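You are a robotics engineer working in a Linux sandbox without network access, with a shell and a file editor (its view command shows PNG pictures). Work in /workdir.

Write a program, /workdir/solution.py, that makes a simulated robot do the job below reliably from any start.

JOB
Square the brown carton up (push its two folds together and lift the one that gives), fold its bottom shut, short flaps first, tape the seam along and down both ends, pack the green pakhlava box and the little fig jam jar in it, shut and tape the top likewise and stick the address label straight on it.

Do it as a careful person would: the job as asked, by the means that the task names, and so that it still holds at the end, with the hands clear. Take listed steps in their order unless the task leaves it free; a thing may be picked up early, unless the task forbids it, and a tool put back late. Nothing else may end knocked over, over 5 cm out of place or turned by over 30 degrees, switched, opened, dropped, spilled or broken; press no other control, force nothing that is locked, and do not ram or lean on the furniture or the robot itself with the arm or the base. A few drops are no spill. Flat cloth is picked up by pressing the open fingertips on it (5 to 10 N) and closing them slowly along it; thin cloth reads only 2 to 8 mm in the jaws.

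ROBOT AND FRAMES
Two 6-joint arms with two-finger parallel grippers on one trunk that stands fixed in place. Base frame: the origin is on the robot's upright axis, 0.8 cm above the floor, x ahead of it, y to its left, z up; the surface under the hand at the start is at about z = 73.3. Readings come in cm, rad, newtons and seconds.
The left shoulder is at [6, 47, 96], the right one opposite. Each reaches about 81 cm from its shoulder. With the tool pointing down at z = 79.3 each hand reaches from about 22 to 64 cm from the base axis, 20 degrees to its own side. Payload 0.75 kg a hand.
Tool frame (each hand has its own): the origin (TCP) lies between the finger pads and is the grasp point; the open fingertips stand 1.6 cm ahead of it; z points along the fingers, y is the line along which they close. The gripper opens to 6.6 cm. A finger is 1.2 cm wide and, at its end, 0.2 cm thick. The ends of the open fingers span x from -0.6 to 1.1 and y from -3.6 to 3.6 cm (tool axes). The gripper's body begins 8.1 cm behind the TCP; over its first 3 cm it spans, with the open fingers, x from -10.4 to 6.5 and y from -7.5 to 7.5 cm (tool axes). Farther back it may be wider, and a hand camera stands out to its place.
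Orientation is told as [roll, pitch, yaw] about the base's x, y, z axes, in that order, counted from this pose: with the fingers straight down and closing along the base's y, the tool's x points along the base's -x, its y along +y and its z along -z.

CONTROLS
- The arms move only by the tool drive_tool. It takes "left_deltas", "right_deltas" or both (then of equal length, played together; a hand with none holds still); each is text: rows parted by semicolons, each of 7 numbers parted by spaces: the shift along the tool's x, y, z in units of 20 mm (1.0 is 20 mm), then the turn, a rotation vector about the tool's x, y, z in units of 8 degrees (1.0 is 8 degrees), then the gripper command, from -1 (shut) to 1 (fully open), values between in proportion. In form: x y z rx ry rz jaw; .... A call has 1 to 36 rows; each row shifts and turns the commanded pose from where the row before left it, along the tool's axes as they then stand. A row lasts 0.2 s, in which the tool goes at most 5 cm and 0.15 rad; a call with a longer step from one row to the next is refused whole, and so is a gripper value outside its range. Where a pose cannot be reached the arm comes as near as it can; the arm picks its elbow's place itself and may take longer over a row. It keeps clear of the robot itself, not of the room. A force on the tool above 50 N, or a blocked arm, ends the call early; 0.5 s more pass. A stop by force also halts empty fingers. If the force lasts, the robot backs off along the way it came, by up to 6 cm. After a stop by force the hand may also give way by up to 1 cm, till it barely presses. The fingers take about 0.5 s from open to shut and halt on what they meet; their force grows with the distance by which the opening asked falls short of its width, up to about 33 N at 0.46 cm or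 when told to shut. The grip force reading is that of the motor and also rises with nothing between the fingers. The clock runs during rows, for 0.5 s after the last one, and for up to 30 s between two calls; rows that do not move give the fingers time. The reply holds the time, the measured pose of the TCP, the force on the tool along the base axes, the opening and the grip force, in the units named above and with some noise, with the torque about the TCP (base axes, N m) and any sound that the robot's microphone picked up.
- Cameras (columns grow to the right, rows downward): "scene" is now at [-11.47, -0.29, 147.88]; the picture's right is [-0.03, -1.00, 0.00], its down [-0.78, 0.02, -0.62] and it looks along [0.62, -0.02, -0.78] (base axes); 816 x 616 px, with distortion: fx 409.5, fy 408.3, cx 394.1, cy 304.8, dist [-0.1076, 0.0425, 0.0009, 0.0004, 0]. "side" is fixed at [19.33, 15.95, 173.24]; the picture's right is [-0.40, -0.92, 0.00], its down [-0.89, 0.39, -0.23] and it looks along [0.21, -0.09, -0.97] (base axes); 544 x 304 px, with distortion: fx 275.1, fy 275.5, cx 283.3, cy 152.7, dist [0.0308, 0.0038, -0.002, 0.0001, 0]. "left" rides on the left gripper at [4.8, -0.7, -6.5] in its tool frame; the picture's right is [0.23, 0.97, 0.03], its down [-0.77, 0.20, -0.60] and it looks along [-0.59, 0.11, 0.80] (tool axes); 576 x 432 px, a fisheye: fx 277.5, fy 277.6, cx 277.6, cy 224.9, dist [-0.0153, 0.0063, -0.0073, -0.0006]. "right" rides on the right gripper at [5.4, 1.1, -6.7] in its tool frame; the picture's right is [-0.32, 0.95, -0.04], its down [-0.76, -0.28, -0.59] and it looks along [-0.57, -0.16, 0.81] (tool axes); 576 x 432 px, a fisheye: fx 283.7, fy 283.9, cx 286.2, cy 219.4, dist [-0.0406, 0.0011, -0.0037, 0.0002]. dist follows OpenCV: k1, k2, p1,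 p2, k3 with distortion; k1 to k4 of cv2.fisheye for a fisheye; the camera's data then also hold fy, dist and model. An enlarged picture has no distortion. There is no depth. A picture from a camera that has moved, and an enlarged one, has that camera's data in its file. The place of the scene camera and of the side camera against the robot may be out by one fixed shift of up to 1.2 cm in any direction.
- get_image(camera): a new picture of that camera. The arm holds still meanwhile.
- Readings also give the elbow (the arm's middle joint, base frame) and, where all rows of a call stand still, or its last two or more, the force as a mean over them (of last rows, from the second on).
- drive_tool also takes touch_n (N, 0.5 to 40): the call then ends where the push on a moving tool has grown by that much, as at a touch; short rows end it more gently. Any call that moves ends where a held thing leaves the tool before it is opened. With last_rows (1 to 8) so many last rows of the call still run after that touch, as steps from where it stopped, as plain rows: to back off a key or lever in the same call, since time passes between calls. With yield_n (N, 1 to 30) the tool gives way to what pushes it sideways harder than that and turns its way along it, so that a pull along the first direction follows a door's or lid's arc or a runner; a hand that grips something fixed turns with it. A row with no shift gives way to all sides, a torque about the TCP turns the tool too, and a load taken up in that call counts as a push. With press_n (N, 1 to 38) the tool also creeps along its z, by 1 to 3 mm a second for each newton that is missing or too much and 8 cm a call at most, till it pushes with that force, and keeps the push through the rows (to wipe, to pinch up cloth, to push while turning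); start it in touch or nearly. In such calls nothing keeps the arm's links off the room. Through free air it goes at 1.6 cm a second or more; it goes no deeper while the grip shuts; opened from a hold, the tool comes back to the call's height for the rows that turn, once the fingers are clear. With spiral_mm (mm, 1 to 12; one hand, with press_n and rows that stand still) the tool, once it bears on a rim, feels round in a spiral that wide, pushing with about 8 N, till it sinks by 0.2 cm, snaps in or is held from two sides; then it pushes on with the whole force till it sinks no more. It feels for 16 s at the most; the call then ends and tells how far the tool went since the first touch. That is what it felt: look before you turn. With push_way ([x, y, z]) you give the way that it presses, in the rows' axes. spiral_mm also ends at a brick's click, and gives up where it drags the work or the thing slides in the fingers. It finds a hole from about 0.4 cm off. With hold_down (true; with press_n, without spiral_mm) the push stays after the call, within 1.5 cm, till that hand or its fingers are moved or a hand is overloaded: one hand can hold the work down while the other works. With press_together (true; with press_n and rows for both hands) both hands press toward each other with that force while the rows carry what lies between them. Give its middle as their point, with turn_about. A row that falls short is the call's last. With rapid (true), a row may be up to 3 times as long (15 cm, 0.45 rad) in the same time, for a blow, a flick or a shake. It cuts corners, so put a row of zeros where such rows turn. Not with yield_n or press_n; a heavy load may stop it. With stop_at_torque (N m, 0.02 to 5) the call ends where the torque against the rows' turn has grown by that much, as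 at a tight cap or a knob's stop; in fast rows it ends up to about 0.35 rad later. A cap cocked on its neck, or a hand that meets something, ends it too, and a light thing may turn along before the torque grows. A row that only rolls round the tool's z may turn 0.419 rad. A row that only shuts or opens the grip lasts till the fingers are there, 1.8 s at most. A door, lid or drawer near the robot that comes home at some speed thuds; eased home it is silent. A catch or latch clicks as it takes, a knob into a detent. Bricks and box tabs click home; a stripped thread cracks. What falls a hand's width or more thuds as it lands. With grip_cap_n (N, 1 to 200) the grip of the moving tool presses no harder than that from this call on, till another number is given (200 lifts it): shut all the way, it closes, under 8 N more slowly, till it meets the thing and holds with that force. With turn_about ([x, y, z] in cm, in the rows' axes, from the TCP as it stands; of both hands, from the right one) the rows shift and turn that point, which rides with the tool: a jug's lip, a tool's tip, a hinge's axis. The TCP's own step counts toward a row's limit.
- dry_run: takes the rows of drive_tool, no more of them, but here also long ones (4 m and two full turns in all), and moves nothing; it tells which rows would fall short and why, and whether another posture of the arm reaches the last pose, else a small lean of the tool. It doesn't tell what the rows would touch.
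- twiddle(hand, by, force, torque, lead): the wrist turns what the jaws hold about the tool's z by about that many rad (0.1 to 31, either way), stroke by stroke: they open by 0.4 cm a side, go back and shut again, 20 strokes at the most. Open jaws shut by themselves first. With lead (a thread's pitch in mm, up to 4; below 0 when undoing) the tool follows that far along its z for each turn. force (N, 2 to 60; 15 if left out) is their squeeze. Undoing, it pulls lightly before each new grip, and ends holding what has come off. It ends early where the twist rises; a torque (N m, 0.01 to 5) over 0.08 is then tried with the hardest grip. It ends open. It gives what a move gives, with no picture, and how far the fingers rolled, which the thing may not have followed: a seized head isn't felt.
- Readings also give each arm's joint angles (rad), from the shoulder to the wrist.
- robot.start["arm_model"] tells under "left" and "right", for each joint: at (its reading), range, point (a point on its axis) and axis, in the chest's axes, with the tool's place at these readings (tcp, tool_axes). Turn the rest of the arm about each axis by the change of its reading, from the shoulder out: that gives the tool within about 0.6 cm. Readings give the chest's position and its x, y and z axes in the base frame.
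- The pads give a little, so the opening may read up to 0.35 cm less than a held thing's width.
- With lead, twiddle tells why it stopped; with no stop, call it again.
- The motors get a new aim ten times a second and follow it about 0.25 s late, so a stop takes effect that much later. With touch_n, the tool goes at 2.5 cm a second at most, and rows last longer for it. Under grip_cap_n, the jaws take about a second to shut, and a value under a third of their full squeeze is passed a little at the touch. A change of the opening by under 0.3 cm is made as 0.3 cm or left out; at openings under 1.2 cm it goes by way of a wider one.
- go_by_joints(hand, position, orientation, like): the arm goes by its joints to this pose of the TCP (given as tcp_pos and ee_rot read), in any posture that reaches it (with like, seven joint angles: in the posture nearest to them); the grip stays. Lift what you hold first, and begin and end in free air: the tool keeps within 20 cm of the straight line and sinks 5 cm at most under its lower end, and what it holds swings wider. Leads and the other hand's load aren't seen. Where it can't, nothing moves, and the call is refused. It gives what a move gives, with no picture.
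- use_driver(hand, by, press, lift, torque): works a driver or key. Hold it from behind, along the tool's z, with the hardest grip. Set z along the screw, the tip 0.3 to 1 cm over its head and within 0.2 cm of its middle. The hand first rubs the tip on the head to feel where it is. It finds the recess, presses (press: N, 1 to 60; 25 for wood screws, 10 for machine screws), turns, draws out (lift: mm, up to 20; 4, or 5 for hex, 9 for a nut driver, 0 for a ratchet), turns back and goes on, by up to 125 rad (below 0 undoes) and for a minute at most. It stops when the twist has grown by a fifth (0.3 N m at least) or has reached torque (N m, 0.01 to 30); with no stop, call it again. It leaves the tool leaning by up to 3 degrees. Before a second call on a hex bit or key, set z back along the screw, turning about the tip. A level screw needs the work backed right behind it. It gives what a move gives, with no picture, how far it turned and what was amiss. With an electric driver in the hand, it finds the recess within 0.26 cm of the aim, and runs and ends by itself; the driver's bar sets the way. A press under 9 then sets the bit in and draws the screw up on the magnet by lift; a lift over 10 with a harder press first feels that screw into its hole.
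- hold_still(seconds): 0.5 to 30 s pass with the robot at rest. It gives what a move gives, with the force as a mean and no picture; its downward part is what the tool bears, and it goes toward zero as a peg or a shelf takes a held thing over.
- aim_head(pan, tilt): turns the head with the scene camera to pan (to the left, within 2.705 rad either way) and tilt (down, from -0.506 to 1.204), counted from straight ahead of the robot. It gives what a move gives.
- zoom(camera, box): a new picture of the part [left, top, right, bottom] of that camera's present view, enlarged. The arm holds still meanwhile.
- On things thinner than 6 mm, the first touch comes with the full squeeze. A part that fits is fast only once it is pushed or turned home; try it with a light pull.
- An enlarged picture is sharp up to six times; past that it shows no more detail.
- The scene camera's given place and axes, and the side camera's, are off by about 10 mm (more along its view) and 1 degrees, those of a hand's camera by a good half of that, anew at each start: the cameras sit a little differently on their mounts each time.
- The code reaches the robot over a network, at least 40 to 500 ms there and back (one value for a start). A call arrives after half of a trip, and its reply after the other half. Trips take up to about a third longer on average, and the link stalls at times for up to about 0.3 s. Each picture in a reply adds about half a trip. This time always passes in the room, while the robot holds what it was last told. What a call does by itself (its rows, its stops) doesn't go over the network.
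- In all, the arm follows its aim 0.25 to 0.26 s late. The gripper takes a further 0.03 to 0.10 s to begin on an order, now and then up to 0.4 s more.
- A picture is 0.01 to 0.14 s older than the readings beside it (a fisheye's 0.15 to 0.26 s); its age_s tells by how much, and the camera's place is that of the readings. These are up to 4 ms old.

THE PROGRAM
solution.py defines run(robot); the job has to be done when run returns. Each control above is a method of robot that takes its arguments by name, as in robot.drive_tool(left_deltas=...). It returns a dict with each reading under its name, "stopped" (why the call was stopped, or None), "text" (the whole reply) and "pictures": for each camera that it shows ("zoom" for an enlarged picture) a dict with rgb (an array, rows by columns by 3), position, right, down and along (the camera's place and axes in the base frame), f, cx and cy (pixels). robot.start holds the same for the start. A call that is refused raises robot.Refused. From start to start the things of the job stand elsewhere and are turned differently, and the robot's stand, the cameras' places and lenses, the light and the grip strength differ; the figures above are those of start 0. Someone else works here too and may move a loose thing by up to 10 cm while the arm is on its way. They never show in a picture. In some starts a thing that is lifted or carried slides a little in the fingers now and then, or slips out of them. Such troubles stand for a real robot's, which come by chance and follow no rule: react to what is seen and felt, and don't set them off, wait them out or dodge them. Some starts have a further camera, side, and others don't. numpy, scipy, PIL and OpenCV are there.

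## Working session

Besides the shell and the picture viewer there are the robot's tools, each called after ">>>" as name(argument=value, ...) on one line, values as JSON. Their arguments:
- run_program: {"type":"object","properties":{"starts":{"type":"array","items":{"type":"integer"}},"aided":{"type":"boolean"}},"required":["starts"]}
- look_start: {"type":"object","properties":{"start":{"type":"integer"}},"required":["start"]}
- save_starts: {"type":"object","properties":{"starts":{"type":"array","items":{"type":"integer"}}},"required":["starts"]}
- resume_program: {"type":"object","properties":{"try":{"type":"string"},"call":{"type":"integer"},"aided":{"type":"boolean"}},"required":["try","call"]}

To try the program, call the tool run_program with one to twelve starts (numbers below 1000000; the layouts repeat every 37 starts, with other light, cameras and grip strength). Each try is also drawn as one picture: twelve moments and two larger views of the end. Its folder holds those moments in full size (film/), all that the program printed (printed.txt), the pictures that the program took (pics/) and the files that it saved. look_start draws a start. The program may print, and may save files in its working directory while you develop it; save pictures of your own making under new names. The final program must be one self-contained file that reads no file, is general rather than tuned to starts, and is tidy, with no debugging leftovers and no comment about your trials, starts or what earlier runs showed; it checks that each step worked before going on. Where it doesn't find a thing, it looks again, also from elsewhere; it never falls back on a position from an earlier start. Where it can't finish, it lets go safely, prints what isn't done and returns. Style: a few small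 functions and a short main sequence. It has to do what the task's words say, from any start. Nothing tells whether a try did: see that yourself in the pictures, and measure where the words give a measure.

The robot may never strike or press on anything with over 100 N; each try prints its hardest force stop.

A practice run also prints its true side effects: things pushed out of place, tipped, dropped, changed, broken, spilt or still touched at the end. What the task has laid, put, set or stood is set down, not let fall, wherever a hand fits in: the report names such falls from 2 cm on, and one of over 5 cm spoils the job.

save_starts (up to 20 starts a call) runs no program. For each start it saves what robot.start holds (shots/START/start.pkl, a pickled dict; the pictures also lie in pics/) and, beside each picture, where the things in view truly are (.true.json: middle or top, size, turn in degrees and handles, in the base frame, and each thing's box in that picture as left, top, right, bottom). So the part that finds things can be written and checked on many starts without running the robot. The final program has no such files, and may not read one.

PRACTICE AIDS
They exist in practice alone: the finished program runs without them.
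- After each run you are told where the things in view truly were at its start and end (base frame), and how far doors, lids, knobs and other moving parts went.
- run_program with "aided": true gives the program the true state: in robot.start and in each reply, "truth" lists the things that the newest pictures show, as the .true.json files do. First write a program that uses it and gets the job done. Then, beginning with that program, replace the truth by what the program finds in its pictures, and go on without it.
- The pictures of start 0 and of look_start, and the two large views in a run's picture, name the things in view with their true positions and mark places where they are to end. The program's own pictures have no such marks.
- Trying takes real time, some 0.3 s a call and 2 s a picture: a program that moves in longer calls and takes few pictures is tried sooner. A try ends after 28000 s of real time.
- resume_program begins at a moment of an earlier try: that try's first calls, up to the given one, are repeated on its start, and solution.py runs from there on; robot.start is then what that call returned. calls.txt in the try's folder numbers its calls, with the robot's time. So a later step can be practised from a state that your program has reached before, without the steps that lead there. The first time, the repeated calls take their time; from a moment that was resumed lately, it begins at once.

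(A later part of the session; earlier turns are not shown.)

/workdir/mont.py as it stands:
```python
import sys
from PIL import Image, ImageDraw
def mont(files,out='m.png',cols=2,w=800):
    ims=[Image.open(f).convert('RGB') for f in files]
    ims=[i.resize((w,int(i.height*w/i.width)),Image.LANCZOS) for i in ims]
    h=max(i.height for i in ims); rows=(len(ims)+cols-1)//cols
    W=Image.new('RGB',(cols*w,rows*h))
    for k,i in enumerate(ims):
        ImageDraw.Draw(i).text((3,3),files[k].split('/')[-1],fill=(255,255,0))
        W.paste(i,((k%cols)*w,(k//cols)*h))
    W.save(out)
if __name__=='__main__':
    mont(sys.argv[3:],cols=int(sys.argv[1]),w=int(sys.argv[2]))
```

View /workdir/m.png

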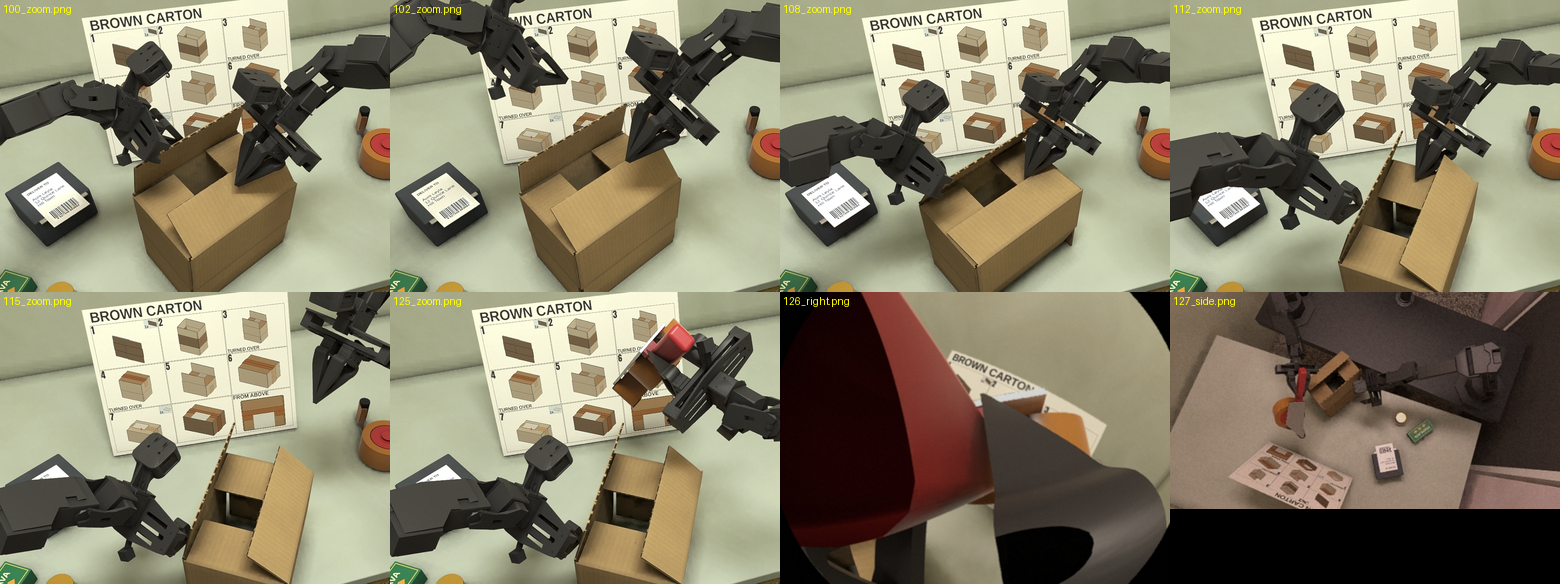

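```bash
cd /workdir && cat dev/lib1.py && cat dev/up.py dev/gun.py dev/e14.py
```

```text
import numpy as np, cv2, pickle
from scipy.spatial.transform import Rotation as Rot
DOWN=np.diag([-1.,1.,-1.])
LOG=open('log.txt','w'); REC=open('rec.pkl','wb')
np.set_printoptions(precision=2,suppress=True,linewidth=200)
def log(*a): print(*a,file=LOG,flush=True)
def F(v,n=1): return ','.join('%.*f'%(n,x) for x in v) if v is not None else '-'
def V(*a): return np.array(a,float)
def unit(v): v=np.asarray(v,float); return v/np.linalg.norm(v)
def rot(axis,deg): return Rot.from_rotvec(unit(axis)*np.radians(deg)).as_matrix()
X,Y,Z=np.eye(3)
def frame(z,y):
    z=unit(z); y=unit(np.asarray(y,float)-np.dot(y,z)*z); return np.column_stack([np.cross(y,z),y,z])
SHOULDER={'left':V(6,47,96),'right':V(6,-47,96)}
QLO=V(-2.96,-1.72,0.125,-2.96,-1.74,-2.96); QHI=V(2.96,1.13,3.01,2.96,2.11,2.96)
UP_LEN,UP_ANG,FORE,HAND=np.hypot(5.955,30),np.arctan2(5.955,30),30.,19.97
def _r(ax,a): return Rot.from_rotvec(ax*a).as_matrix()
TOOL0=np.column_stack([-Z,Y,X])
def sgn(h): return V(-1,1,1,-1,1,-1) if h=='left' else np.ones(6)
def fk(h,q):
    q=np.asarray(q)*sgn(h); A=_r(Z,q[0]); e=SHOULDER[h]+A@_r(Y,q[1]+UP_ANG)@Z*UP_LEN
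    B=A@_r(Y,q[1]+q[2]-np.pi/2); w=e+B@X*FORE
    C=B@_r(X,q[3])@_r(Y,q[4])@_r(X,q[5]); return w+C@X*HAND,C@TOOL0,e,w
def ik(h,p,R,near=None,flip=None):
    """returns q, margin (rad; <0 unreachable)"""
    w=p-R[:,2]*HAND-SHOULDER[h]; a=np.arctan2(w[1],w[0]); r=np.hypot(w[0],w[1]); d=np.linalg.norm(w)
    c=(d*d-UP_LEN**2-FORE**2)/(2*UP_LEN*FORE); bend=np.arccos(np.clip(c,-1,1))
    up=np.arctan2(r,w[2])-np.arctan2(FORE*np.sin(bend),UP_LEN+FORE*np.cos(bend))
    C=(_r(Z,a)@_r(Y,up+bend-np.pi/2)).T@R@TOOL0.T
    q5=np.arccos(np.clip(C[0,0],-1,1)); q4=np.arctan2(C[1,0],-C[2,0]); q6=np.arctan2(C[0,1],C[0,2])
    wrap=lambda x:(x+np.pi)%(2*np.pi)-np.pi
    S=[V(a,up-UP_ANG,bend+UP_ANG,wrap(q4+k*np.pi),q5*(1-2*k),wrap(q6+k*np.pi))*sgn(h) for k in(0,1)]
    if near is not None:
        S=[near+wrap(s-near) for s in S]; q=min(S,key=lambda s:np.abs(s-near).sum())
    else: q=S[flip or 0]
    return q,min((q-QLO).min(),(QHI-q).min(),(59.5-d)/10)
SAG=V(0,2.6,2.7,10,5,0)/1000; DRAG=V(2,3,3,2,4,2.5)/1000; LOAD_DRAG=V(0,1.4,1.4,4,0,0)/1000
def gravity(h,q,load):
    U=lambda q:(lambda p,R,e,w:((.3+load)*p+.7*e+.9*w)[2])(*fk(h,q))
    return (V(*[U(q+d) for d in 1e-4*np.eye(6)])-U(q))*981
class Bot:
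    def __init__(s,robot):
        s.r=robot; s.last=robot.start; s.cmd={}; s.raw={}; s.jaw={}; s.n=0; s.dir={}; s.load={}; s.qd={}
        for h in('left','right'):
            s.sync(h); s.jaw[h]=s.last[h+'_gripper_width'] if s.last[h+'_grasp_force']<8 else 0; s.load[h]=0
        if 'RESUME' in globals(): s.__dict__.update(pickle.loads(RESUME))
    def sync(s,h): s.cmd[h]=s.raw[h]=s.pose(h); s.dir[h]=np.zeros(6); s.qd[h]=s.q(h)
    def pose(s,h): return V(*s.last[h+'_tcp_pos']),Rot.from_euler('xyz',s.last[h+'_ee_rot']).as_matrix()@DOWN
    def q(s,h): return np.delete(V(*s.last[h+'_joint angles']),2)
    def call(s,name,**k):
        r=getattr(s.r,name)(**k); s.n+=1
        if 'clock' in r and 'left_tcp_pos' in r: s.last=r
        return r
    def st(s,tag='',hands=('left','right')):
        for h in hands:
            p,R=s.pose(h); pickle.dump((s.n,tag,h,s.raw[h],{k:v for k,v in s.last.items() if k.startswith(h)}),REC); REC.flush()
            log(s.n,tag,h[0],'p',F(p),'e',F(p-s.cmd[h][0]),'F',F(s.last[h+'_ft_force'],0),'w',s.last[h+'_gripper_width'])
    def move(s,left=None,right=None,v=15,w=35,rest=0,tag='',**kw):
        paths={h:([q] if isinstance(q,tuple) else q) for h,q in(('left',left),('right',right)) if q is not None}
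        n=max(len(q) for q in paths.values()); seq={h:[] for h in paths}; v=min(v,17); w=min(w,34)
        cur={h:(*s.cmd[h],s.jaw[h]) for h in paths}
        for i in range(n):
            goal={}; k=1
            for h,q in paths.items():
                g=(tuple(q[min(i,len(q)-1)])+(None,None))[:3]
                goal[h]=tuple(c if a is None else a for a,c in zip(g,cur[h]))
                k=max(k,np.linalg.norm(goal[h][0]-cur[h][0])/(v*.2),np.degrees(Rot.from_matrix(cur[h][1].T@goal[h][1]).magnitude())/(w*.2))
            k=int(np.ceil(k-1e-6))
            for h in paths:
                rv=Rot.from_matrix(cur[h][1].T@goal[h][1]).as_rotvec()
                for j in range(1,k+1):
                    p,R=cur[h][0]+(goal[h][0]-cur[h][0])*j/k,cur[h][1]@Rot.from_rotvec(rv*j/k).as_matrix()
                    q,m=ik(h,p,R,s.qd[h])
                    if m<0: log('UNREACHABLE',tag,h,i,p,q,m); raise SystemError('reach')
                    if np.abs(q-s.qd[h]).max()>.6: log('fast joint',tag,h,i,s.qd[h],q)
                    s.dir[h]=np.clip(s.dir[h]+(q-s.qd[h])/.003,-1,1); s.qd[h]=q; g=gravity(h,q,s.load[h])
                    seq[h].append((*fk(h,q+g*SAG+s.dir[h]*(DRAG+abs(g)*LOAD_DRAG))[:2],cur[h][2]+(goal[h][2]-cur[h][2])*j/k,(p,R)))
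            cur=goal
        for h in seq: seq[h]+=[seq[h][-1]]*rest
        N=len(next(iter(seq.values())))
        for a in range(0,N,36):
            args={}
            for h in seq:
                p,R=s.raw[h]; rows=[]
                for q,Q,j,want in seq[h][a:a+36]:
                    d,r=R.T@(q-p),Rot.from_matrix(R.T@Q).as_rotvec(); k=max(1,np.linalg.norm(d)/4.9,np.linalg.norm(r)/.148)
                    rows.append(' '.join('%.4f'%x for x in[*d/k/2,*np.degrees(r)/k/8,np.clip(j/3.3-1,-1,1)])); p,R=p+R@d/k,R@Rot.from_rotvec(r/k).as_matrix()
                args[h+'_deltas']=';'.join(rows); s.raw[h]=(p,R); s.cmd[h]=want; s.jaw[h]=j
            s.call('drive_tool',**args,**kw)
            s.st(tag,seq)
            extra=[l for l in s.last['text'].split('\n') if not l.startswith(('clock','left_','right_','left joints','right joints','chest','head','stops so'))]
            if extra: log('   TEXT',extra)
            if s.last['stopped']:
                for h in seq: s.sync(h)
                return False
        return True
    def jpath(s,h,p,R,w=None,flip=None):
        q0=ik(h,*s.cmd[h],s.q(h))[0]
        S=[ik(h,p,R,flip=k) for k in((0,1) if flip is None else (flip,))]
        q1=min(S,key=lambda a:np.abs(a[0]-q0).sum()+100*(a[1]<0))[0]
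        n=int(np.abs((q1-q0)*V(1.5,1.5,1.5,1,1,1)).max()/.065)+1
        return [(*fk(h,q0+(q1-q0)*i/n)[:2],w) for i in range(1,n+1)]
    def jump(s,h,p,R,flip=0):
        q,m=ik(h,p,R,flip=flip)
        s.call('go_by_joints',hand=h,position=[float(x) for x in p],orientation=[float(x) for x in Rot.from_matrix(R@DOWN.T).as_euler('xyz')],like=[float(x) for x in np.insert(q,2,0)])
        s.dir[h]=np.sign(q-s.qd[h]); s.qd[h]=q; s.cmd[h]=s.raw[h]=(p,R); s.st('jump',[h])
    def pic(s,cam='scene',box=None):
        r=s.call('get_image',camera=cam) if box is None else s.call('zoom',camera=cam,box=[int(x) for x in box])
        s.truth={t['name']:t for t in r.get('truth',[])}
        pickle.dump({**s.last,'pictures':None,'bot':{k:getattr(s,k) for k in('cmd','raw','jaw','dir','load','qd')},'truth':r.get('truth',[])},open('state%d.pkl'%s.n,'wb'))
        return r['pictures']['zoom' if box is not None else cam]
    def tr(s,*keys):
        for n,t in s.truth.items():
            if any(k in n for k in keys): log('   ',n,{k:v for k,v in t.items() if k in('centre','top','yaw','tilt','now')})
    def ang(s,tag=''):
        c=s.truth.get('brown carton',{})
        log(' ',s.n,'TRUTH',tag,F(c.get('centre')),c.get('yaw'),c.get('tilt'),' '.join(sorted(''.join(w[0] for w in n.split()[2:4])[::-1]+'=%d'%t['now'] for n,t in s.truth.items() if t.get('now'))))
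def tip(R,p,y=0,x=0,z=1.6): return p-R@V(x,y,z)
def sn(d): return np.sin(np.radians(d))
def cs(d): return np.cos(np.radians(d))
def jac(h,q):
    p,R=fk(h,q)[:2]; J=np.zeros((6,6))
    for i in range(6):
        p2,R2=fk(h,q+np.eye(6)[i]*1e-5)[:2]; J[:3,i]=(p2-p)/100/1e-5; J[3:,i]=Rot.from_matrix(R2@R.T).as_rotvec()/1e-5
    return J
def recs(f):
    out=[]; f=open(f,'rb')
    while True:
        try: out.append(pickle.load(f))
        except EOFError: return out
KJ=V(70,265,227,78,45,10.4)
def forced(b,h,pose,Fv):
    q=ik(h,pose[0],pose[1],b.q(h))[0]; p,R=fk(h,q+jac(h,q)[:3].T@Fv/KJ)[:2]; return (p,R)+tuple(pose[2:])
def camR(c): return np.array([c['right'],c['down'],c['along']],float)
def project(c,P):
    q=(np.asarray(P,float)-c['position'])@camR(c).T; x,y=q[...,0]/q[...,2],q[...,1]/q[...,2]; r2=x*x+y*y; d=c.get('dist')
    if c.get('model')=='fisheye':
        r=np.hypot(q[...,0],q[...,1])+1e-9; t=np.arctan2(r,q[...,2]); k=t*(1+d[0]*t**2+d[1]*t**4+d[2]*t**6+d[3]*t**8)/r; x,y=q[...,0]*k,q[...,1]*k
    elif d is not None:
        k=1+d[0]*r2+d[1]*r2**2+d[4]*r2**3; x,y=x*k+2*d[2]*x*y+d[3]*(r2+2*x*x),y*k+d[2]*(r2+2*y*y)+2*d[3]*x*y
    return np.stack([c['f']*x+c['cx'],c.get('fy',c['f'])*y+c['cy']],-1)
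def rectify(c,o,ex,ey,w,h,res):
    i,j=np.meshgrid(np.arange(int(w*res)),np.arange(int(h*res)))
    uv=project(c,o+(i/res-w/2)[...,None]*ex+(j/res-h/2)[...,None]*ey).astype(np.float32)
    return cv2.remap(np.ascontiguousarray(c['rgb']),uv[...,0],uv[...,1],cv2.INTER_LINEAR)
def loadpic(f):
    import json
    c=json.load(open(f[:-4]+'.json')); c['rgb']=cv2.imread(f)[...,::-1].copy()
    for k in('position','right','down','along'): c[k]=V(*c[k])
    return c
def grid(im,w,h,res,step=2):
    im=im.copy()
    for a in np.arange(-(w//2//step)*step,w/2,step):
        x=int((a+w/2)*res); im[::4,x]=(0,255,255); cv2.putText(im,'%g'%a,(x+1,10),0,.35,(0,0,255))
    for a in np.arange(-(h//2//step)*step,h/2,step):
        y=int((a+h/2)*res); im[y,::4]=(0,255,255); cv2.putText(im,'%g'%-a,(0,y-1),0,.35,(0,0,255))
    return im
def save(f,im): cv2.imwrite(f,np.ascontiguousarray(im[...,::-1]))
def zoomat(b,P,half,cam='scene'):
    c=b.scene; u,v=project(c,P); r=half*c['f']/np.dot(P-c['position'],c['along'])
    return b.pic(cam,[max(u-r,0),max(v-r*.75,0),min(u+r,815),min(v+r*.75,615)])
def setup(robot):
    b=Bot(robot)
    def see(tag): b.pic('scene',[210,160,490,370]); b.ang(tag)
    see('start'); return b,see
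def uframe(b):
    """origin: middle of the carton at the top of its walls"""
    c=b.truth['brown carton']; u,f=axes(c['yaw']); th=[t['now'] for n,t in b.truth.items() if n.endswith(('left wall','right wall'))]+[90]
    o=V(*c['centre'])+7.7*f+7.5*cs(th[0])*u+5.05*Z
    return (lambda s,t,z:o+s*u+t*f+z*Z),u,f
def axes(yaw): u=V(cs(yaw),sn(yaw),0); return u,np.cross(Z,u)
def both(b,L,**k): return b.move(left=[a[0] for a in L],right=[a[1] for a in L],**k)
GP=V(-4.5,-1.75,-.6); GR=frame(-Z,Y); RO=V(14.15,-5.05,0)
def gat(pt,where,Gn): return where+Gn@(GP-pt),Gn@GR
def use(fw,lean=0):
    up=Z*cs(lean)+fw*sn(lean); fw=fw*cs(lean)-Z*sn(lean)
    return np.column_stack([fw,up,np.cross(fw,up)])@np.column_stack([V(cs(-120),sn(-120),0),V(cs(150),sn(150),0),-Z]).T
FAKE_EXTRA=[{'name':'red tape gun','centre':[50,-46,77],'yaw':20}]
def run(robot):
    b,see=setup(robot)
    def pose(k,s,t,z,e=50,w=0):
        R=frame(k*u*cs(e)-Z*sn(e),k*f); return tip(R,P(s,t,z)),R,w
    b.move(left=(b.cmd['left'][0]+9*Z+2*X,),right=(b.cmd['right'][0]+4*Z,)); see('free'); P,u,f=uframe(b)
    b.jump('left',*pose(1,-5,11,13,55)[:2]); b.jump('right',*pose(-1,5,-5,9,42)[:2])
    b.move(right=[pose(-1,5,-4,6,42),forced(b,'right',pose(-1,5,-2.5,.6,42),-10*Z)],v=8)
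    b.move(left=[pose(1,-5,11,6,55),pose(1,-5,5,6,55),pose(1,-5,2.5,4.5,55),forced(b,'left',pose(1,-5,2.5,.6,55),-5*Z)],v=6); see('both down')
    b.call('hold_still',seconds=8); P,u,f=uframe(b)
    b.move(left=[pose(1,-6,2.5,7,55),pose(1,-8,0,7,50,6)]); see('up')
    b.move(left=[forced(b,'left',pose(1,-8,0,.6,50,6),-12*Z)],v=6); b.move(right=pose(-1,14,-5,12,50)); see('held')
    p,R=gat(V(0,0,0),V(51.8,-50,77.1),rot(Z,33))
    b.jump('right',p+22*Z,R); b.move(right=[(p+8*Z,R,6)]); b.move(right=(p,R,6),v=6); b.move(right=(None,None,0),rest=4); b.load['right']=.4; b.move(right=(p+25*Z,),v=12)
    b.move(right=b.jpath('right',*gat(RO,P(17,0,2),use(-u))),v=24,w=40); see('gun'); b.pic('right'); b.pic('side')
```

```bash
cd /workdir; cat dev/fake.py last.sh bot.sh
```

```text
"""python3 dev/fake.py START [truth.pkl]: runs solution.py on a kinematic stand-in (reach check only)."""
import sys,os,pickle,json,runpy,numpy as np
from scipy.spatial.transform import Rotation as Rot
os.makedirs('/tmp/fake',exist_ok=True); os.chdir('/tmp/fake')
M=runpy.run_path('/workdir/solution.py'); DOWN=np.diag([-1.,1,-1])
class Fake:
    class Refused(Exception): pass
    def __init__(s,n):
        s.start=pickle.load(open(f'/workdir/shots/{n}/start.pkl','rb'))
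        s.start['truth']=json.load(open(f'/workdir/shots/{n}/pics/000_scene.true.json'))['things']+M.get('FAKE_EXTRA',[])
        if len(sys.argv)>2: s.start={**pickle.load(open('/workdir/'+sys.argv[2],'rb')),'pictures':s.start['pictures']}
        s.start['truth']=M.get('FAKE_EXTRA',[])+s.start['truth']
        s.r=dict(s.start); s.P={h:(np.array(s.r[h+'_tcp_pos']),Rot.from_euler('xyz',s.r[h+'_ee_rot']).as_matrix()@DOWN) for h in('left','right')}
    def drive_tool(s,left_deltas=None,right_deltas=None,**k):
        for h,d in(('left',left_deltas),('right',right_deltas)):
            if not d: continue
            p,R=s.P[h]; q=np.delete(s.r[h+'_joint angles'],2)
            for row in d.split(';'):
                a=np.array(row.split(),float); assert np.linalg.norm(a[:3])<=2.5 and np.linalg.norm(a[3:6])*8<8.6,row
                p=p+R@a[:3]*2; R=R@Rot.from_rotvec(np.radians(a[3:6]*8)).as_matrix(); q=M['ik'](h,p,R,q)[0]
            s.P[h]=p,R; s.r.update({h+'_tcp_pos':list(p),h+'_ee_rot':list(Rot.from_matrix(R@DOWN).as_euler('xyz')),h+'_joint angles':list(np.insert(q,2,0)),h+'_gripper_width':3.3*(a[6]+1)})
        return dict(s.r)
    def go_by_joints(s,hand,position,orientation,like):
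        h=hand; s.P[h]=np.array(position),Rot.from_euler('xyz',orientation).as_matrix()@DOWN
        s.r.update({h+'_tcp_pos':position,h+'_ee_rot':orientation,h+'_joint angles':like}); return dict(s.r)
    def get_image(s,camera): return s.zoom(camera,0)
    def zoom(s,camera,box): return {'pictures':{'zoom':s.start['pictures'][camera],**s.start['pictures']},'truth':s.start['truth']}
    def __getattr__(s,n): return lambda **k:dict(s.r)
try: M['run'](Fake(sys.argv[1])); print('fake ok')
finally: os.system("grep -E 'UNREACH|fast|HIT' log.txt | head -8")
#!/bin/bash
# last.sh cols width [pattern]
cd /workdir; d=$(ls -d runs/* | tail -1); echo $d; cat $d/log.txt | cut -c1-${CUT:-190} | tail -${N:-60}; python3 mont.py ${1:-3} ${2:-500} $(ls $d/pics/*.png | grep -v /000_ | grep -E "${3:-.}")
#!/bin/bash
# bot.sh runs/X/stateN.pkl : prints a RESUME line that restores the commanded poses
python3 -c "import pickle,sys; print('RESUME=%r'%pickle.dumps(pickle.load(open('$1','rb'))['bot']))"
```

```bash
cd /workdir && N=60 CUT=150 ./last.sh 3 520; cat dev/sq.py dev/e10.py dev/e5.py dev/e11.py dev/e12.py
```

```text
runs/030_start3
  1 TRUTH start 32.3,-11.0,86.8 -59.0 86 bb=12 bf=45 bl=88 br=87 tb=-1 tf=2 wb=92 wl=87 wr=87
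2  l p 46.5,-2.9,109.1 e 0.1,0.1,1.7 F -10,11,-5 w 0.0
2  r p 34.0,-10.8,104.0 e -0.3,-0.1,1.3 F 1,1,-4 w 0.0
  3 TRUTH free 33.1,-10.5,86.8 -59.0 90 bb=12 bf=45 bl=88 br=87 tb=0 tf=1 wb=92 wl=87
4 jump l p 46.5,3.6,104.0 e 0.3,-0.3,-2.1 F 12,-10,2 w 0.0
5 jump r p 38.6,-14.8,101.2 e -0.2,-0.1,-0.7 F -8,-4,-1 w 0.0
6  r p 40.8,-13.3,93.4 e -0.1,0.4,1.3 F -5,-3,13 w 0.0
7  l p 41.0,0.7,94.5 e 2.3,0.7,1.9 F 7,-1,14 w 0.0
  8 TRUTH both down 30.6,-12.4,86.5 -57.0 89 bb=26 bf=88 bl=90 br=90 tb=-1 tf=15 tr=0 wb=92 wl=87 wr=87
10  l p 33.0,-0.5,99.8 e 0.6,0.4,0.0 F 6,-10,0 w 5.97
  11 TRUTH up 28.0,-17.0,86.7 -30.0 90 bb=17 bf=51 bl=88 br=102 tb=-1 tf=11 tr=0 wb=92 wl=87 wr=87
12  l p 32.3,0.4,91.1 e 0.5,0.2,0.3 F 1,2,6 w 5.95
13  r p 41.4,-23.7,104.8 e 0.1,0.1,0.1 F 0,0,-4 w 0.0
  14 TRUTH held 28.0,-18.7,86.7 -26.0 89 bb=13 bf=51 bl=88 br=96 tb=-2 tf=11 tr=0 wb=92 wl=87 wr=87
15 jump r p 48.9,-53.9,98.0 e -0.1,0.0,-0.5 F 5,-1,3 w 0.0
16  r p 49.0,-54.0,84.6 e 0.0,-0.1,0.1 F 1,-1,4 w 5.97
17  r p 48.9,-54.0,76.6 e -0.0,-0.1,0.1 F 1,0,3 w 5.97
18  r p 49.0,-54.0,76.5 e -0.0,-0.1,0.0 F 2,-0,4 w 2.2
19  r p 48.9,-54.0,101.3 e -0.0,-0.1,-0.2 F 2,-0,-12 w 2.2
20  r p 52.2,-28.2,114.3 e -0.0,0.3,-0.6 F 9,6,-6 w 2.17
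21  r p 43.6,-16.8,110.8 e 0.1,0.2,-0.6 F 7,8,-9 w 2.17
  22 TRUTH gun 28.1,-18.8,86.7 -24.0 88 bb=13 bf=51 bl=88 br=95 tb=-1 tf=10 wb=92 wl=87 wr=87
def square(robot):
    b=Bot(robot); T={t['name']:t for t in robot.start['truth']}
    c=T['brown carton']; a=np.radians(c['yaw']); u=V(np.cos(a),np.sin(a),0); f=np.cross(Z,u); zt=c['foot_top_z'][0]
    o=V(*c['centre'][:2],zt)-11*u
    P=lambda s,t,z:o+s*u+t*f+z*Z
    RL=lambda e:frame(u*cs(e)-Z*sn(e),f); RR=lambda e:frame(-u*cs(e)-Z*sn(e),-f)
    b.call('aim_head',pan=-0.2,tilt=0.9)
    def see(tag): b.pic('scene',[200,170,500,395]); b.ang(tag)
    rp=lambda s,z,e=62:(tip(RR(e),P(s,0,z),x=-.5),RR(e),3)
    lp=lambda s,z,e=64:(tip(RL(e),P(s,0,z),x=-.5),RL(e),3)
    b.move(left=lp(-7,12),right=rp(39,15))
    b.move(left=lp(-4,0.),right=rp(38.5,0.5))
    b.move(right=rp(32.5,.7),v=4); see('slid')
    o=o-4*u
    def go(A,v=5):
        L=[];R=[]
        for a in A:
            n=np.interp(a,[2,8,20,40],[18,14,5,1]); d=unit(u*(22+15*cs(a))+Z*15*sn(a))
            L.append(forced(b,'left',lp(0,np.interp(a,[20,70],[.1,.5]),np.interp(a,[20,70],[64,44])),d*n*.55))
            R.append(forced(b,'right',rp(22+15*cs(a),.3+15*sn(a),np.interp(a,[20,70],[62,40])),-d*n))
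        b.move(left=L,right=R,v=v); see(A[-1])
    go([2]); go([8,14,20],3); go([30,40,50,60,70,80,92])
    b.rp,b.lp,b.go=rp,lp,go
    return b,see
def cframe(b):
    c=b.truth['brown carton']; a=np.radians(c['yaw']); u=V(np.cos(a),np.sin(a),0); f=np.cross(Z,u); o=V(*c['centre'])-.2*Z
    return (lambda s,t,z:o+s*u+t*f+z*Z),u,f
def prefold(robot):
    b,see=square(robot)
    P,u,f=cframe(b)
    def push(k,phi,r=5,z=7):
        be=np.interp(phi,[0,90,135],[10,45,60]); d=k*u*cs(be)+f*sn(be); R=frame(d*cs(25)-Z*sn(25),np.cross(Z,d))
        return tip(R,P(k*(-11.2+r*sn(phi)),-4.65-r*cs(phi),z)),R,0
    def top(h,k,z,n=0,s=4):
        R=frame(k*u*cs(65)-Z*sn(65),k*f); return forced(b,h,(tip(R,P(-k*s,0,15.8+z),x=.5),R,6),-Z*n)
    J=dict(v=24,w=40)
    b.move(left=[b.lp(-5,6,44),b.lp(-5,19,55),top('left',1,4)],v=20); b.move(left=top('left',1,0,12),v=6); see('left on top')
    b.move(right=b.rp(28,17,40)); b.move(right=b.jpath('right',*push(-1,-35,z=9),flip=1),**J)
    for h,k in(('right',-1),('left',1)):
        P,u,f=cframe(b)
        for end in(70,110):
            A=list(np.arange(0,end+1,10))
            b.move(**{h:[push(k,a) for a in A]},v=6); see('at %d'%end)
            b.move(**{h:[push(k,a) for a in A[::-2]+[-30]]},v=10,rest=3); see('back')
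        if k<0:
            b.move(right=b.jpath('right',*top('right',-1,5,s=20),flip=0),**J); b.move(right=top('right',-1,4,s=9)); b.move(right=top('right',-1,0,18,s=9),v=6); see('right on top')
            b.move(left=[top('left',1,4),top('left',1,5,s=22)]); b.move(left=b.jpath('left',*push(1,-35,z=9),flip=1),**J)
    b.move(right=top('right',-1,4,s=9),rest=5); see('released')
    return b,see
def run(robot): prefold(robot)
def axes(yaw): u=V(cs(yaw),sn(yaw),0); return u,np.cross(Z,u)
def hold3(b,c,yaw,psi,n,gap=0,el=40,eps=25):
    u,f=axes(yaw); A=rot(u,psi)
    RR=frame(-u*cs(eps)-A@Z*sn(eps),-A@f); RL=frame(u*cs(el)-Z*sn(el),f)
    return forced(b,'left',(tip(RL,c-(11.4+gap)*u,x=-.5),RL,0),u*n),forced(b,'right',(tip(RR,c+(11.4+gap)*u,x=-.5),RR,6.6),-u*n)
def both(b,L,**k): return b.move(left=[a[0] for a in L],right=[a[1] for a in L],**k)
def upright(robot):
    b,see=square(robot)
    P,u,f=cframe(b); yaw=b.truth['brown carton']['yaw']; zt=74.1; c=P(0,0,0); c[2]=zt+7.9
    b.move(right=[b.rp(22,15,10),b.rp(22.8,9,15),hold3(b,c,yaw,15,0)[1]],v=8); see('slid down')
    b.move(left=[b.lp(-1.5,1.5,44),hold3(b,c+.7*Z,yaw,15,0,1)[0]],v=8)
    both(b,[hold3(b,c,yaw,15,6)],v=3); see('held')
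    c1=V(37,-9,zt+12.75)
    both(b,[hold3(b,c+9*Z,yaw,15,6)]+[hold3(b,(c+9*Z)*(1-t)+(c1+4*Z)*t,yaw*(1-t)-65*t,15-90*t,6) for t in np.linspace(.1,1,10)],v=8); see('turned')
    both(b,[hold3(b,c1-.5*Z,-65,-75,6)],v=4); see('down')
    return b,see,c1
def run(robot):
    b=Bot(robot)
    def see(tag): b.pic('scene',[200,130,500,355]); b.ang(tag)
    see('start'); P,u,f=cframe(b); yaw=b.truth['brown carton']['yaw']; zt=74.1; c=P(0,0,0); c[2]=zt+7.9
    log(b.call('dry_run',left_deltas='0 0 -1 0 0 0 0')['text'])
    H=lambda *a,**k:hold3(b,*a,el=20,eps=15,**k)
    L,R=H(c+4*Z,yaw,15,0,4)
    b.jump('left',*L[:2],flip=1); log(b.last['text'][:300]); b.move(right=(b.cmd['right'][0]+12*u,)); b.jump('right',*R[:2],flip=1); log(b.last['clock']); see('near')
    both(b,[H(c,yaw,15,0,2),H(c,yaw,15,9)],v=4); see('held')
    c1=V(40,-7,zt+12.75); y1=-80
    both(b,[H(c+9*Z,yaw,15,9)]+[H((c+9*Z)*(1-t)+(c1+4*Z)*t,yaw*(1-t)+y1*t,15-90*t,9) for t in np.linspace(.1,1,10)],v=8); see('turned')
    both(b,[H(c1-1.*Z,y1,-75,9)],v=4); see('down')
    both(b,[H(c1,y1,-75,0,4)],v=6); see('released')
def run(robot):
    b,see=setup(robot); P,u,f=uframe(b)
    def sh(phi,r=4.2,up=0):
        out=[]
        for k in(1,-1):
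            R=frame(k*u*cs(52)-Z*sn(52),k*f); out.append((tip(R,P(k*(-11.2+r*sn(phi)),0,-.3+r*cs(phi)+up)),R,0))
        return out
    b.move(left=(b.cmd['left'][0]+8*Z,),right=(b.cmd['right'][0]+10*Z,rot(Z,-20)@b.cmd['right'][1]))
    L,R=sh(30,up=4); b.jump('left',*L[:2]); b.jump('right',*R[:2])
    for end,dwell in((95,0),(135,0),(135,30)):
        both(b,[sh(a) for a in np.arange(45,end+1,10)],v=5); see('at %d'%end)
        if dwell: b.call('hold_still',seconds=dwell)
        both(b,[sh(90),sh(30,up=2)],v=8,rest=4); see('back')
```

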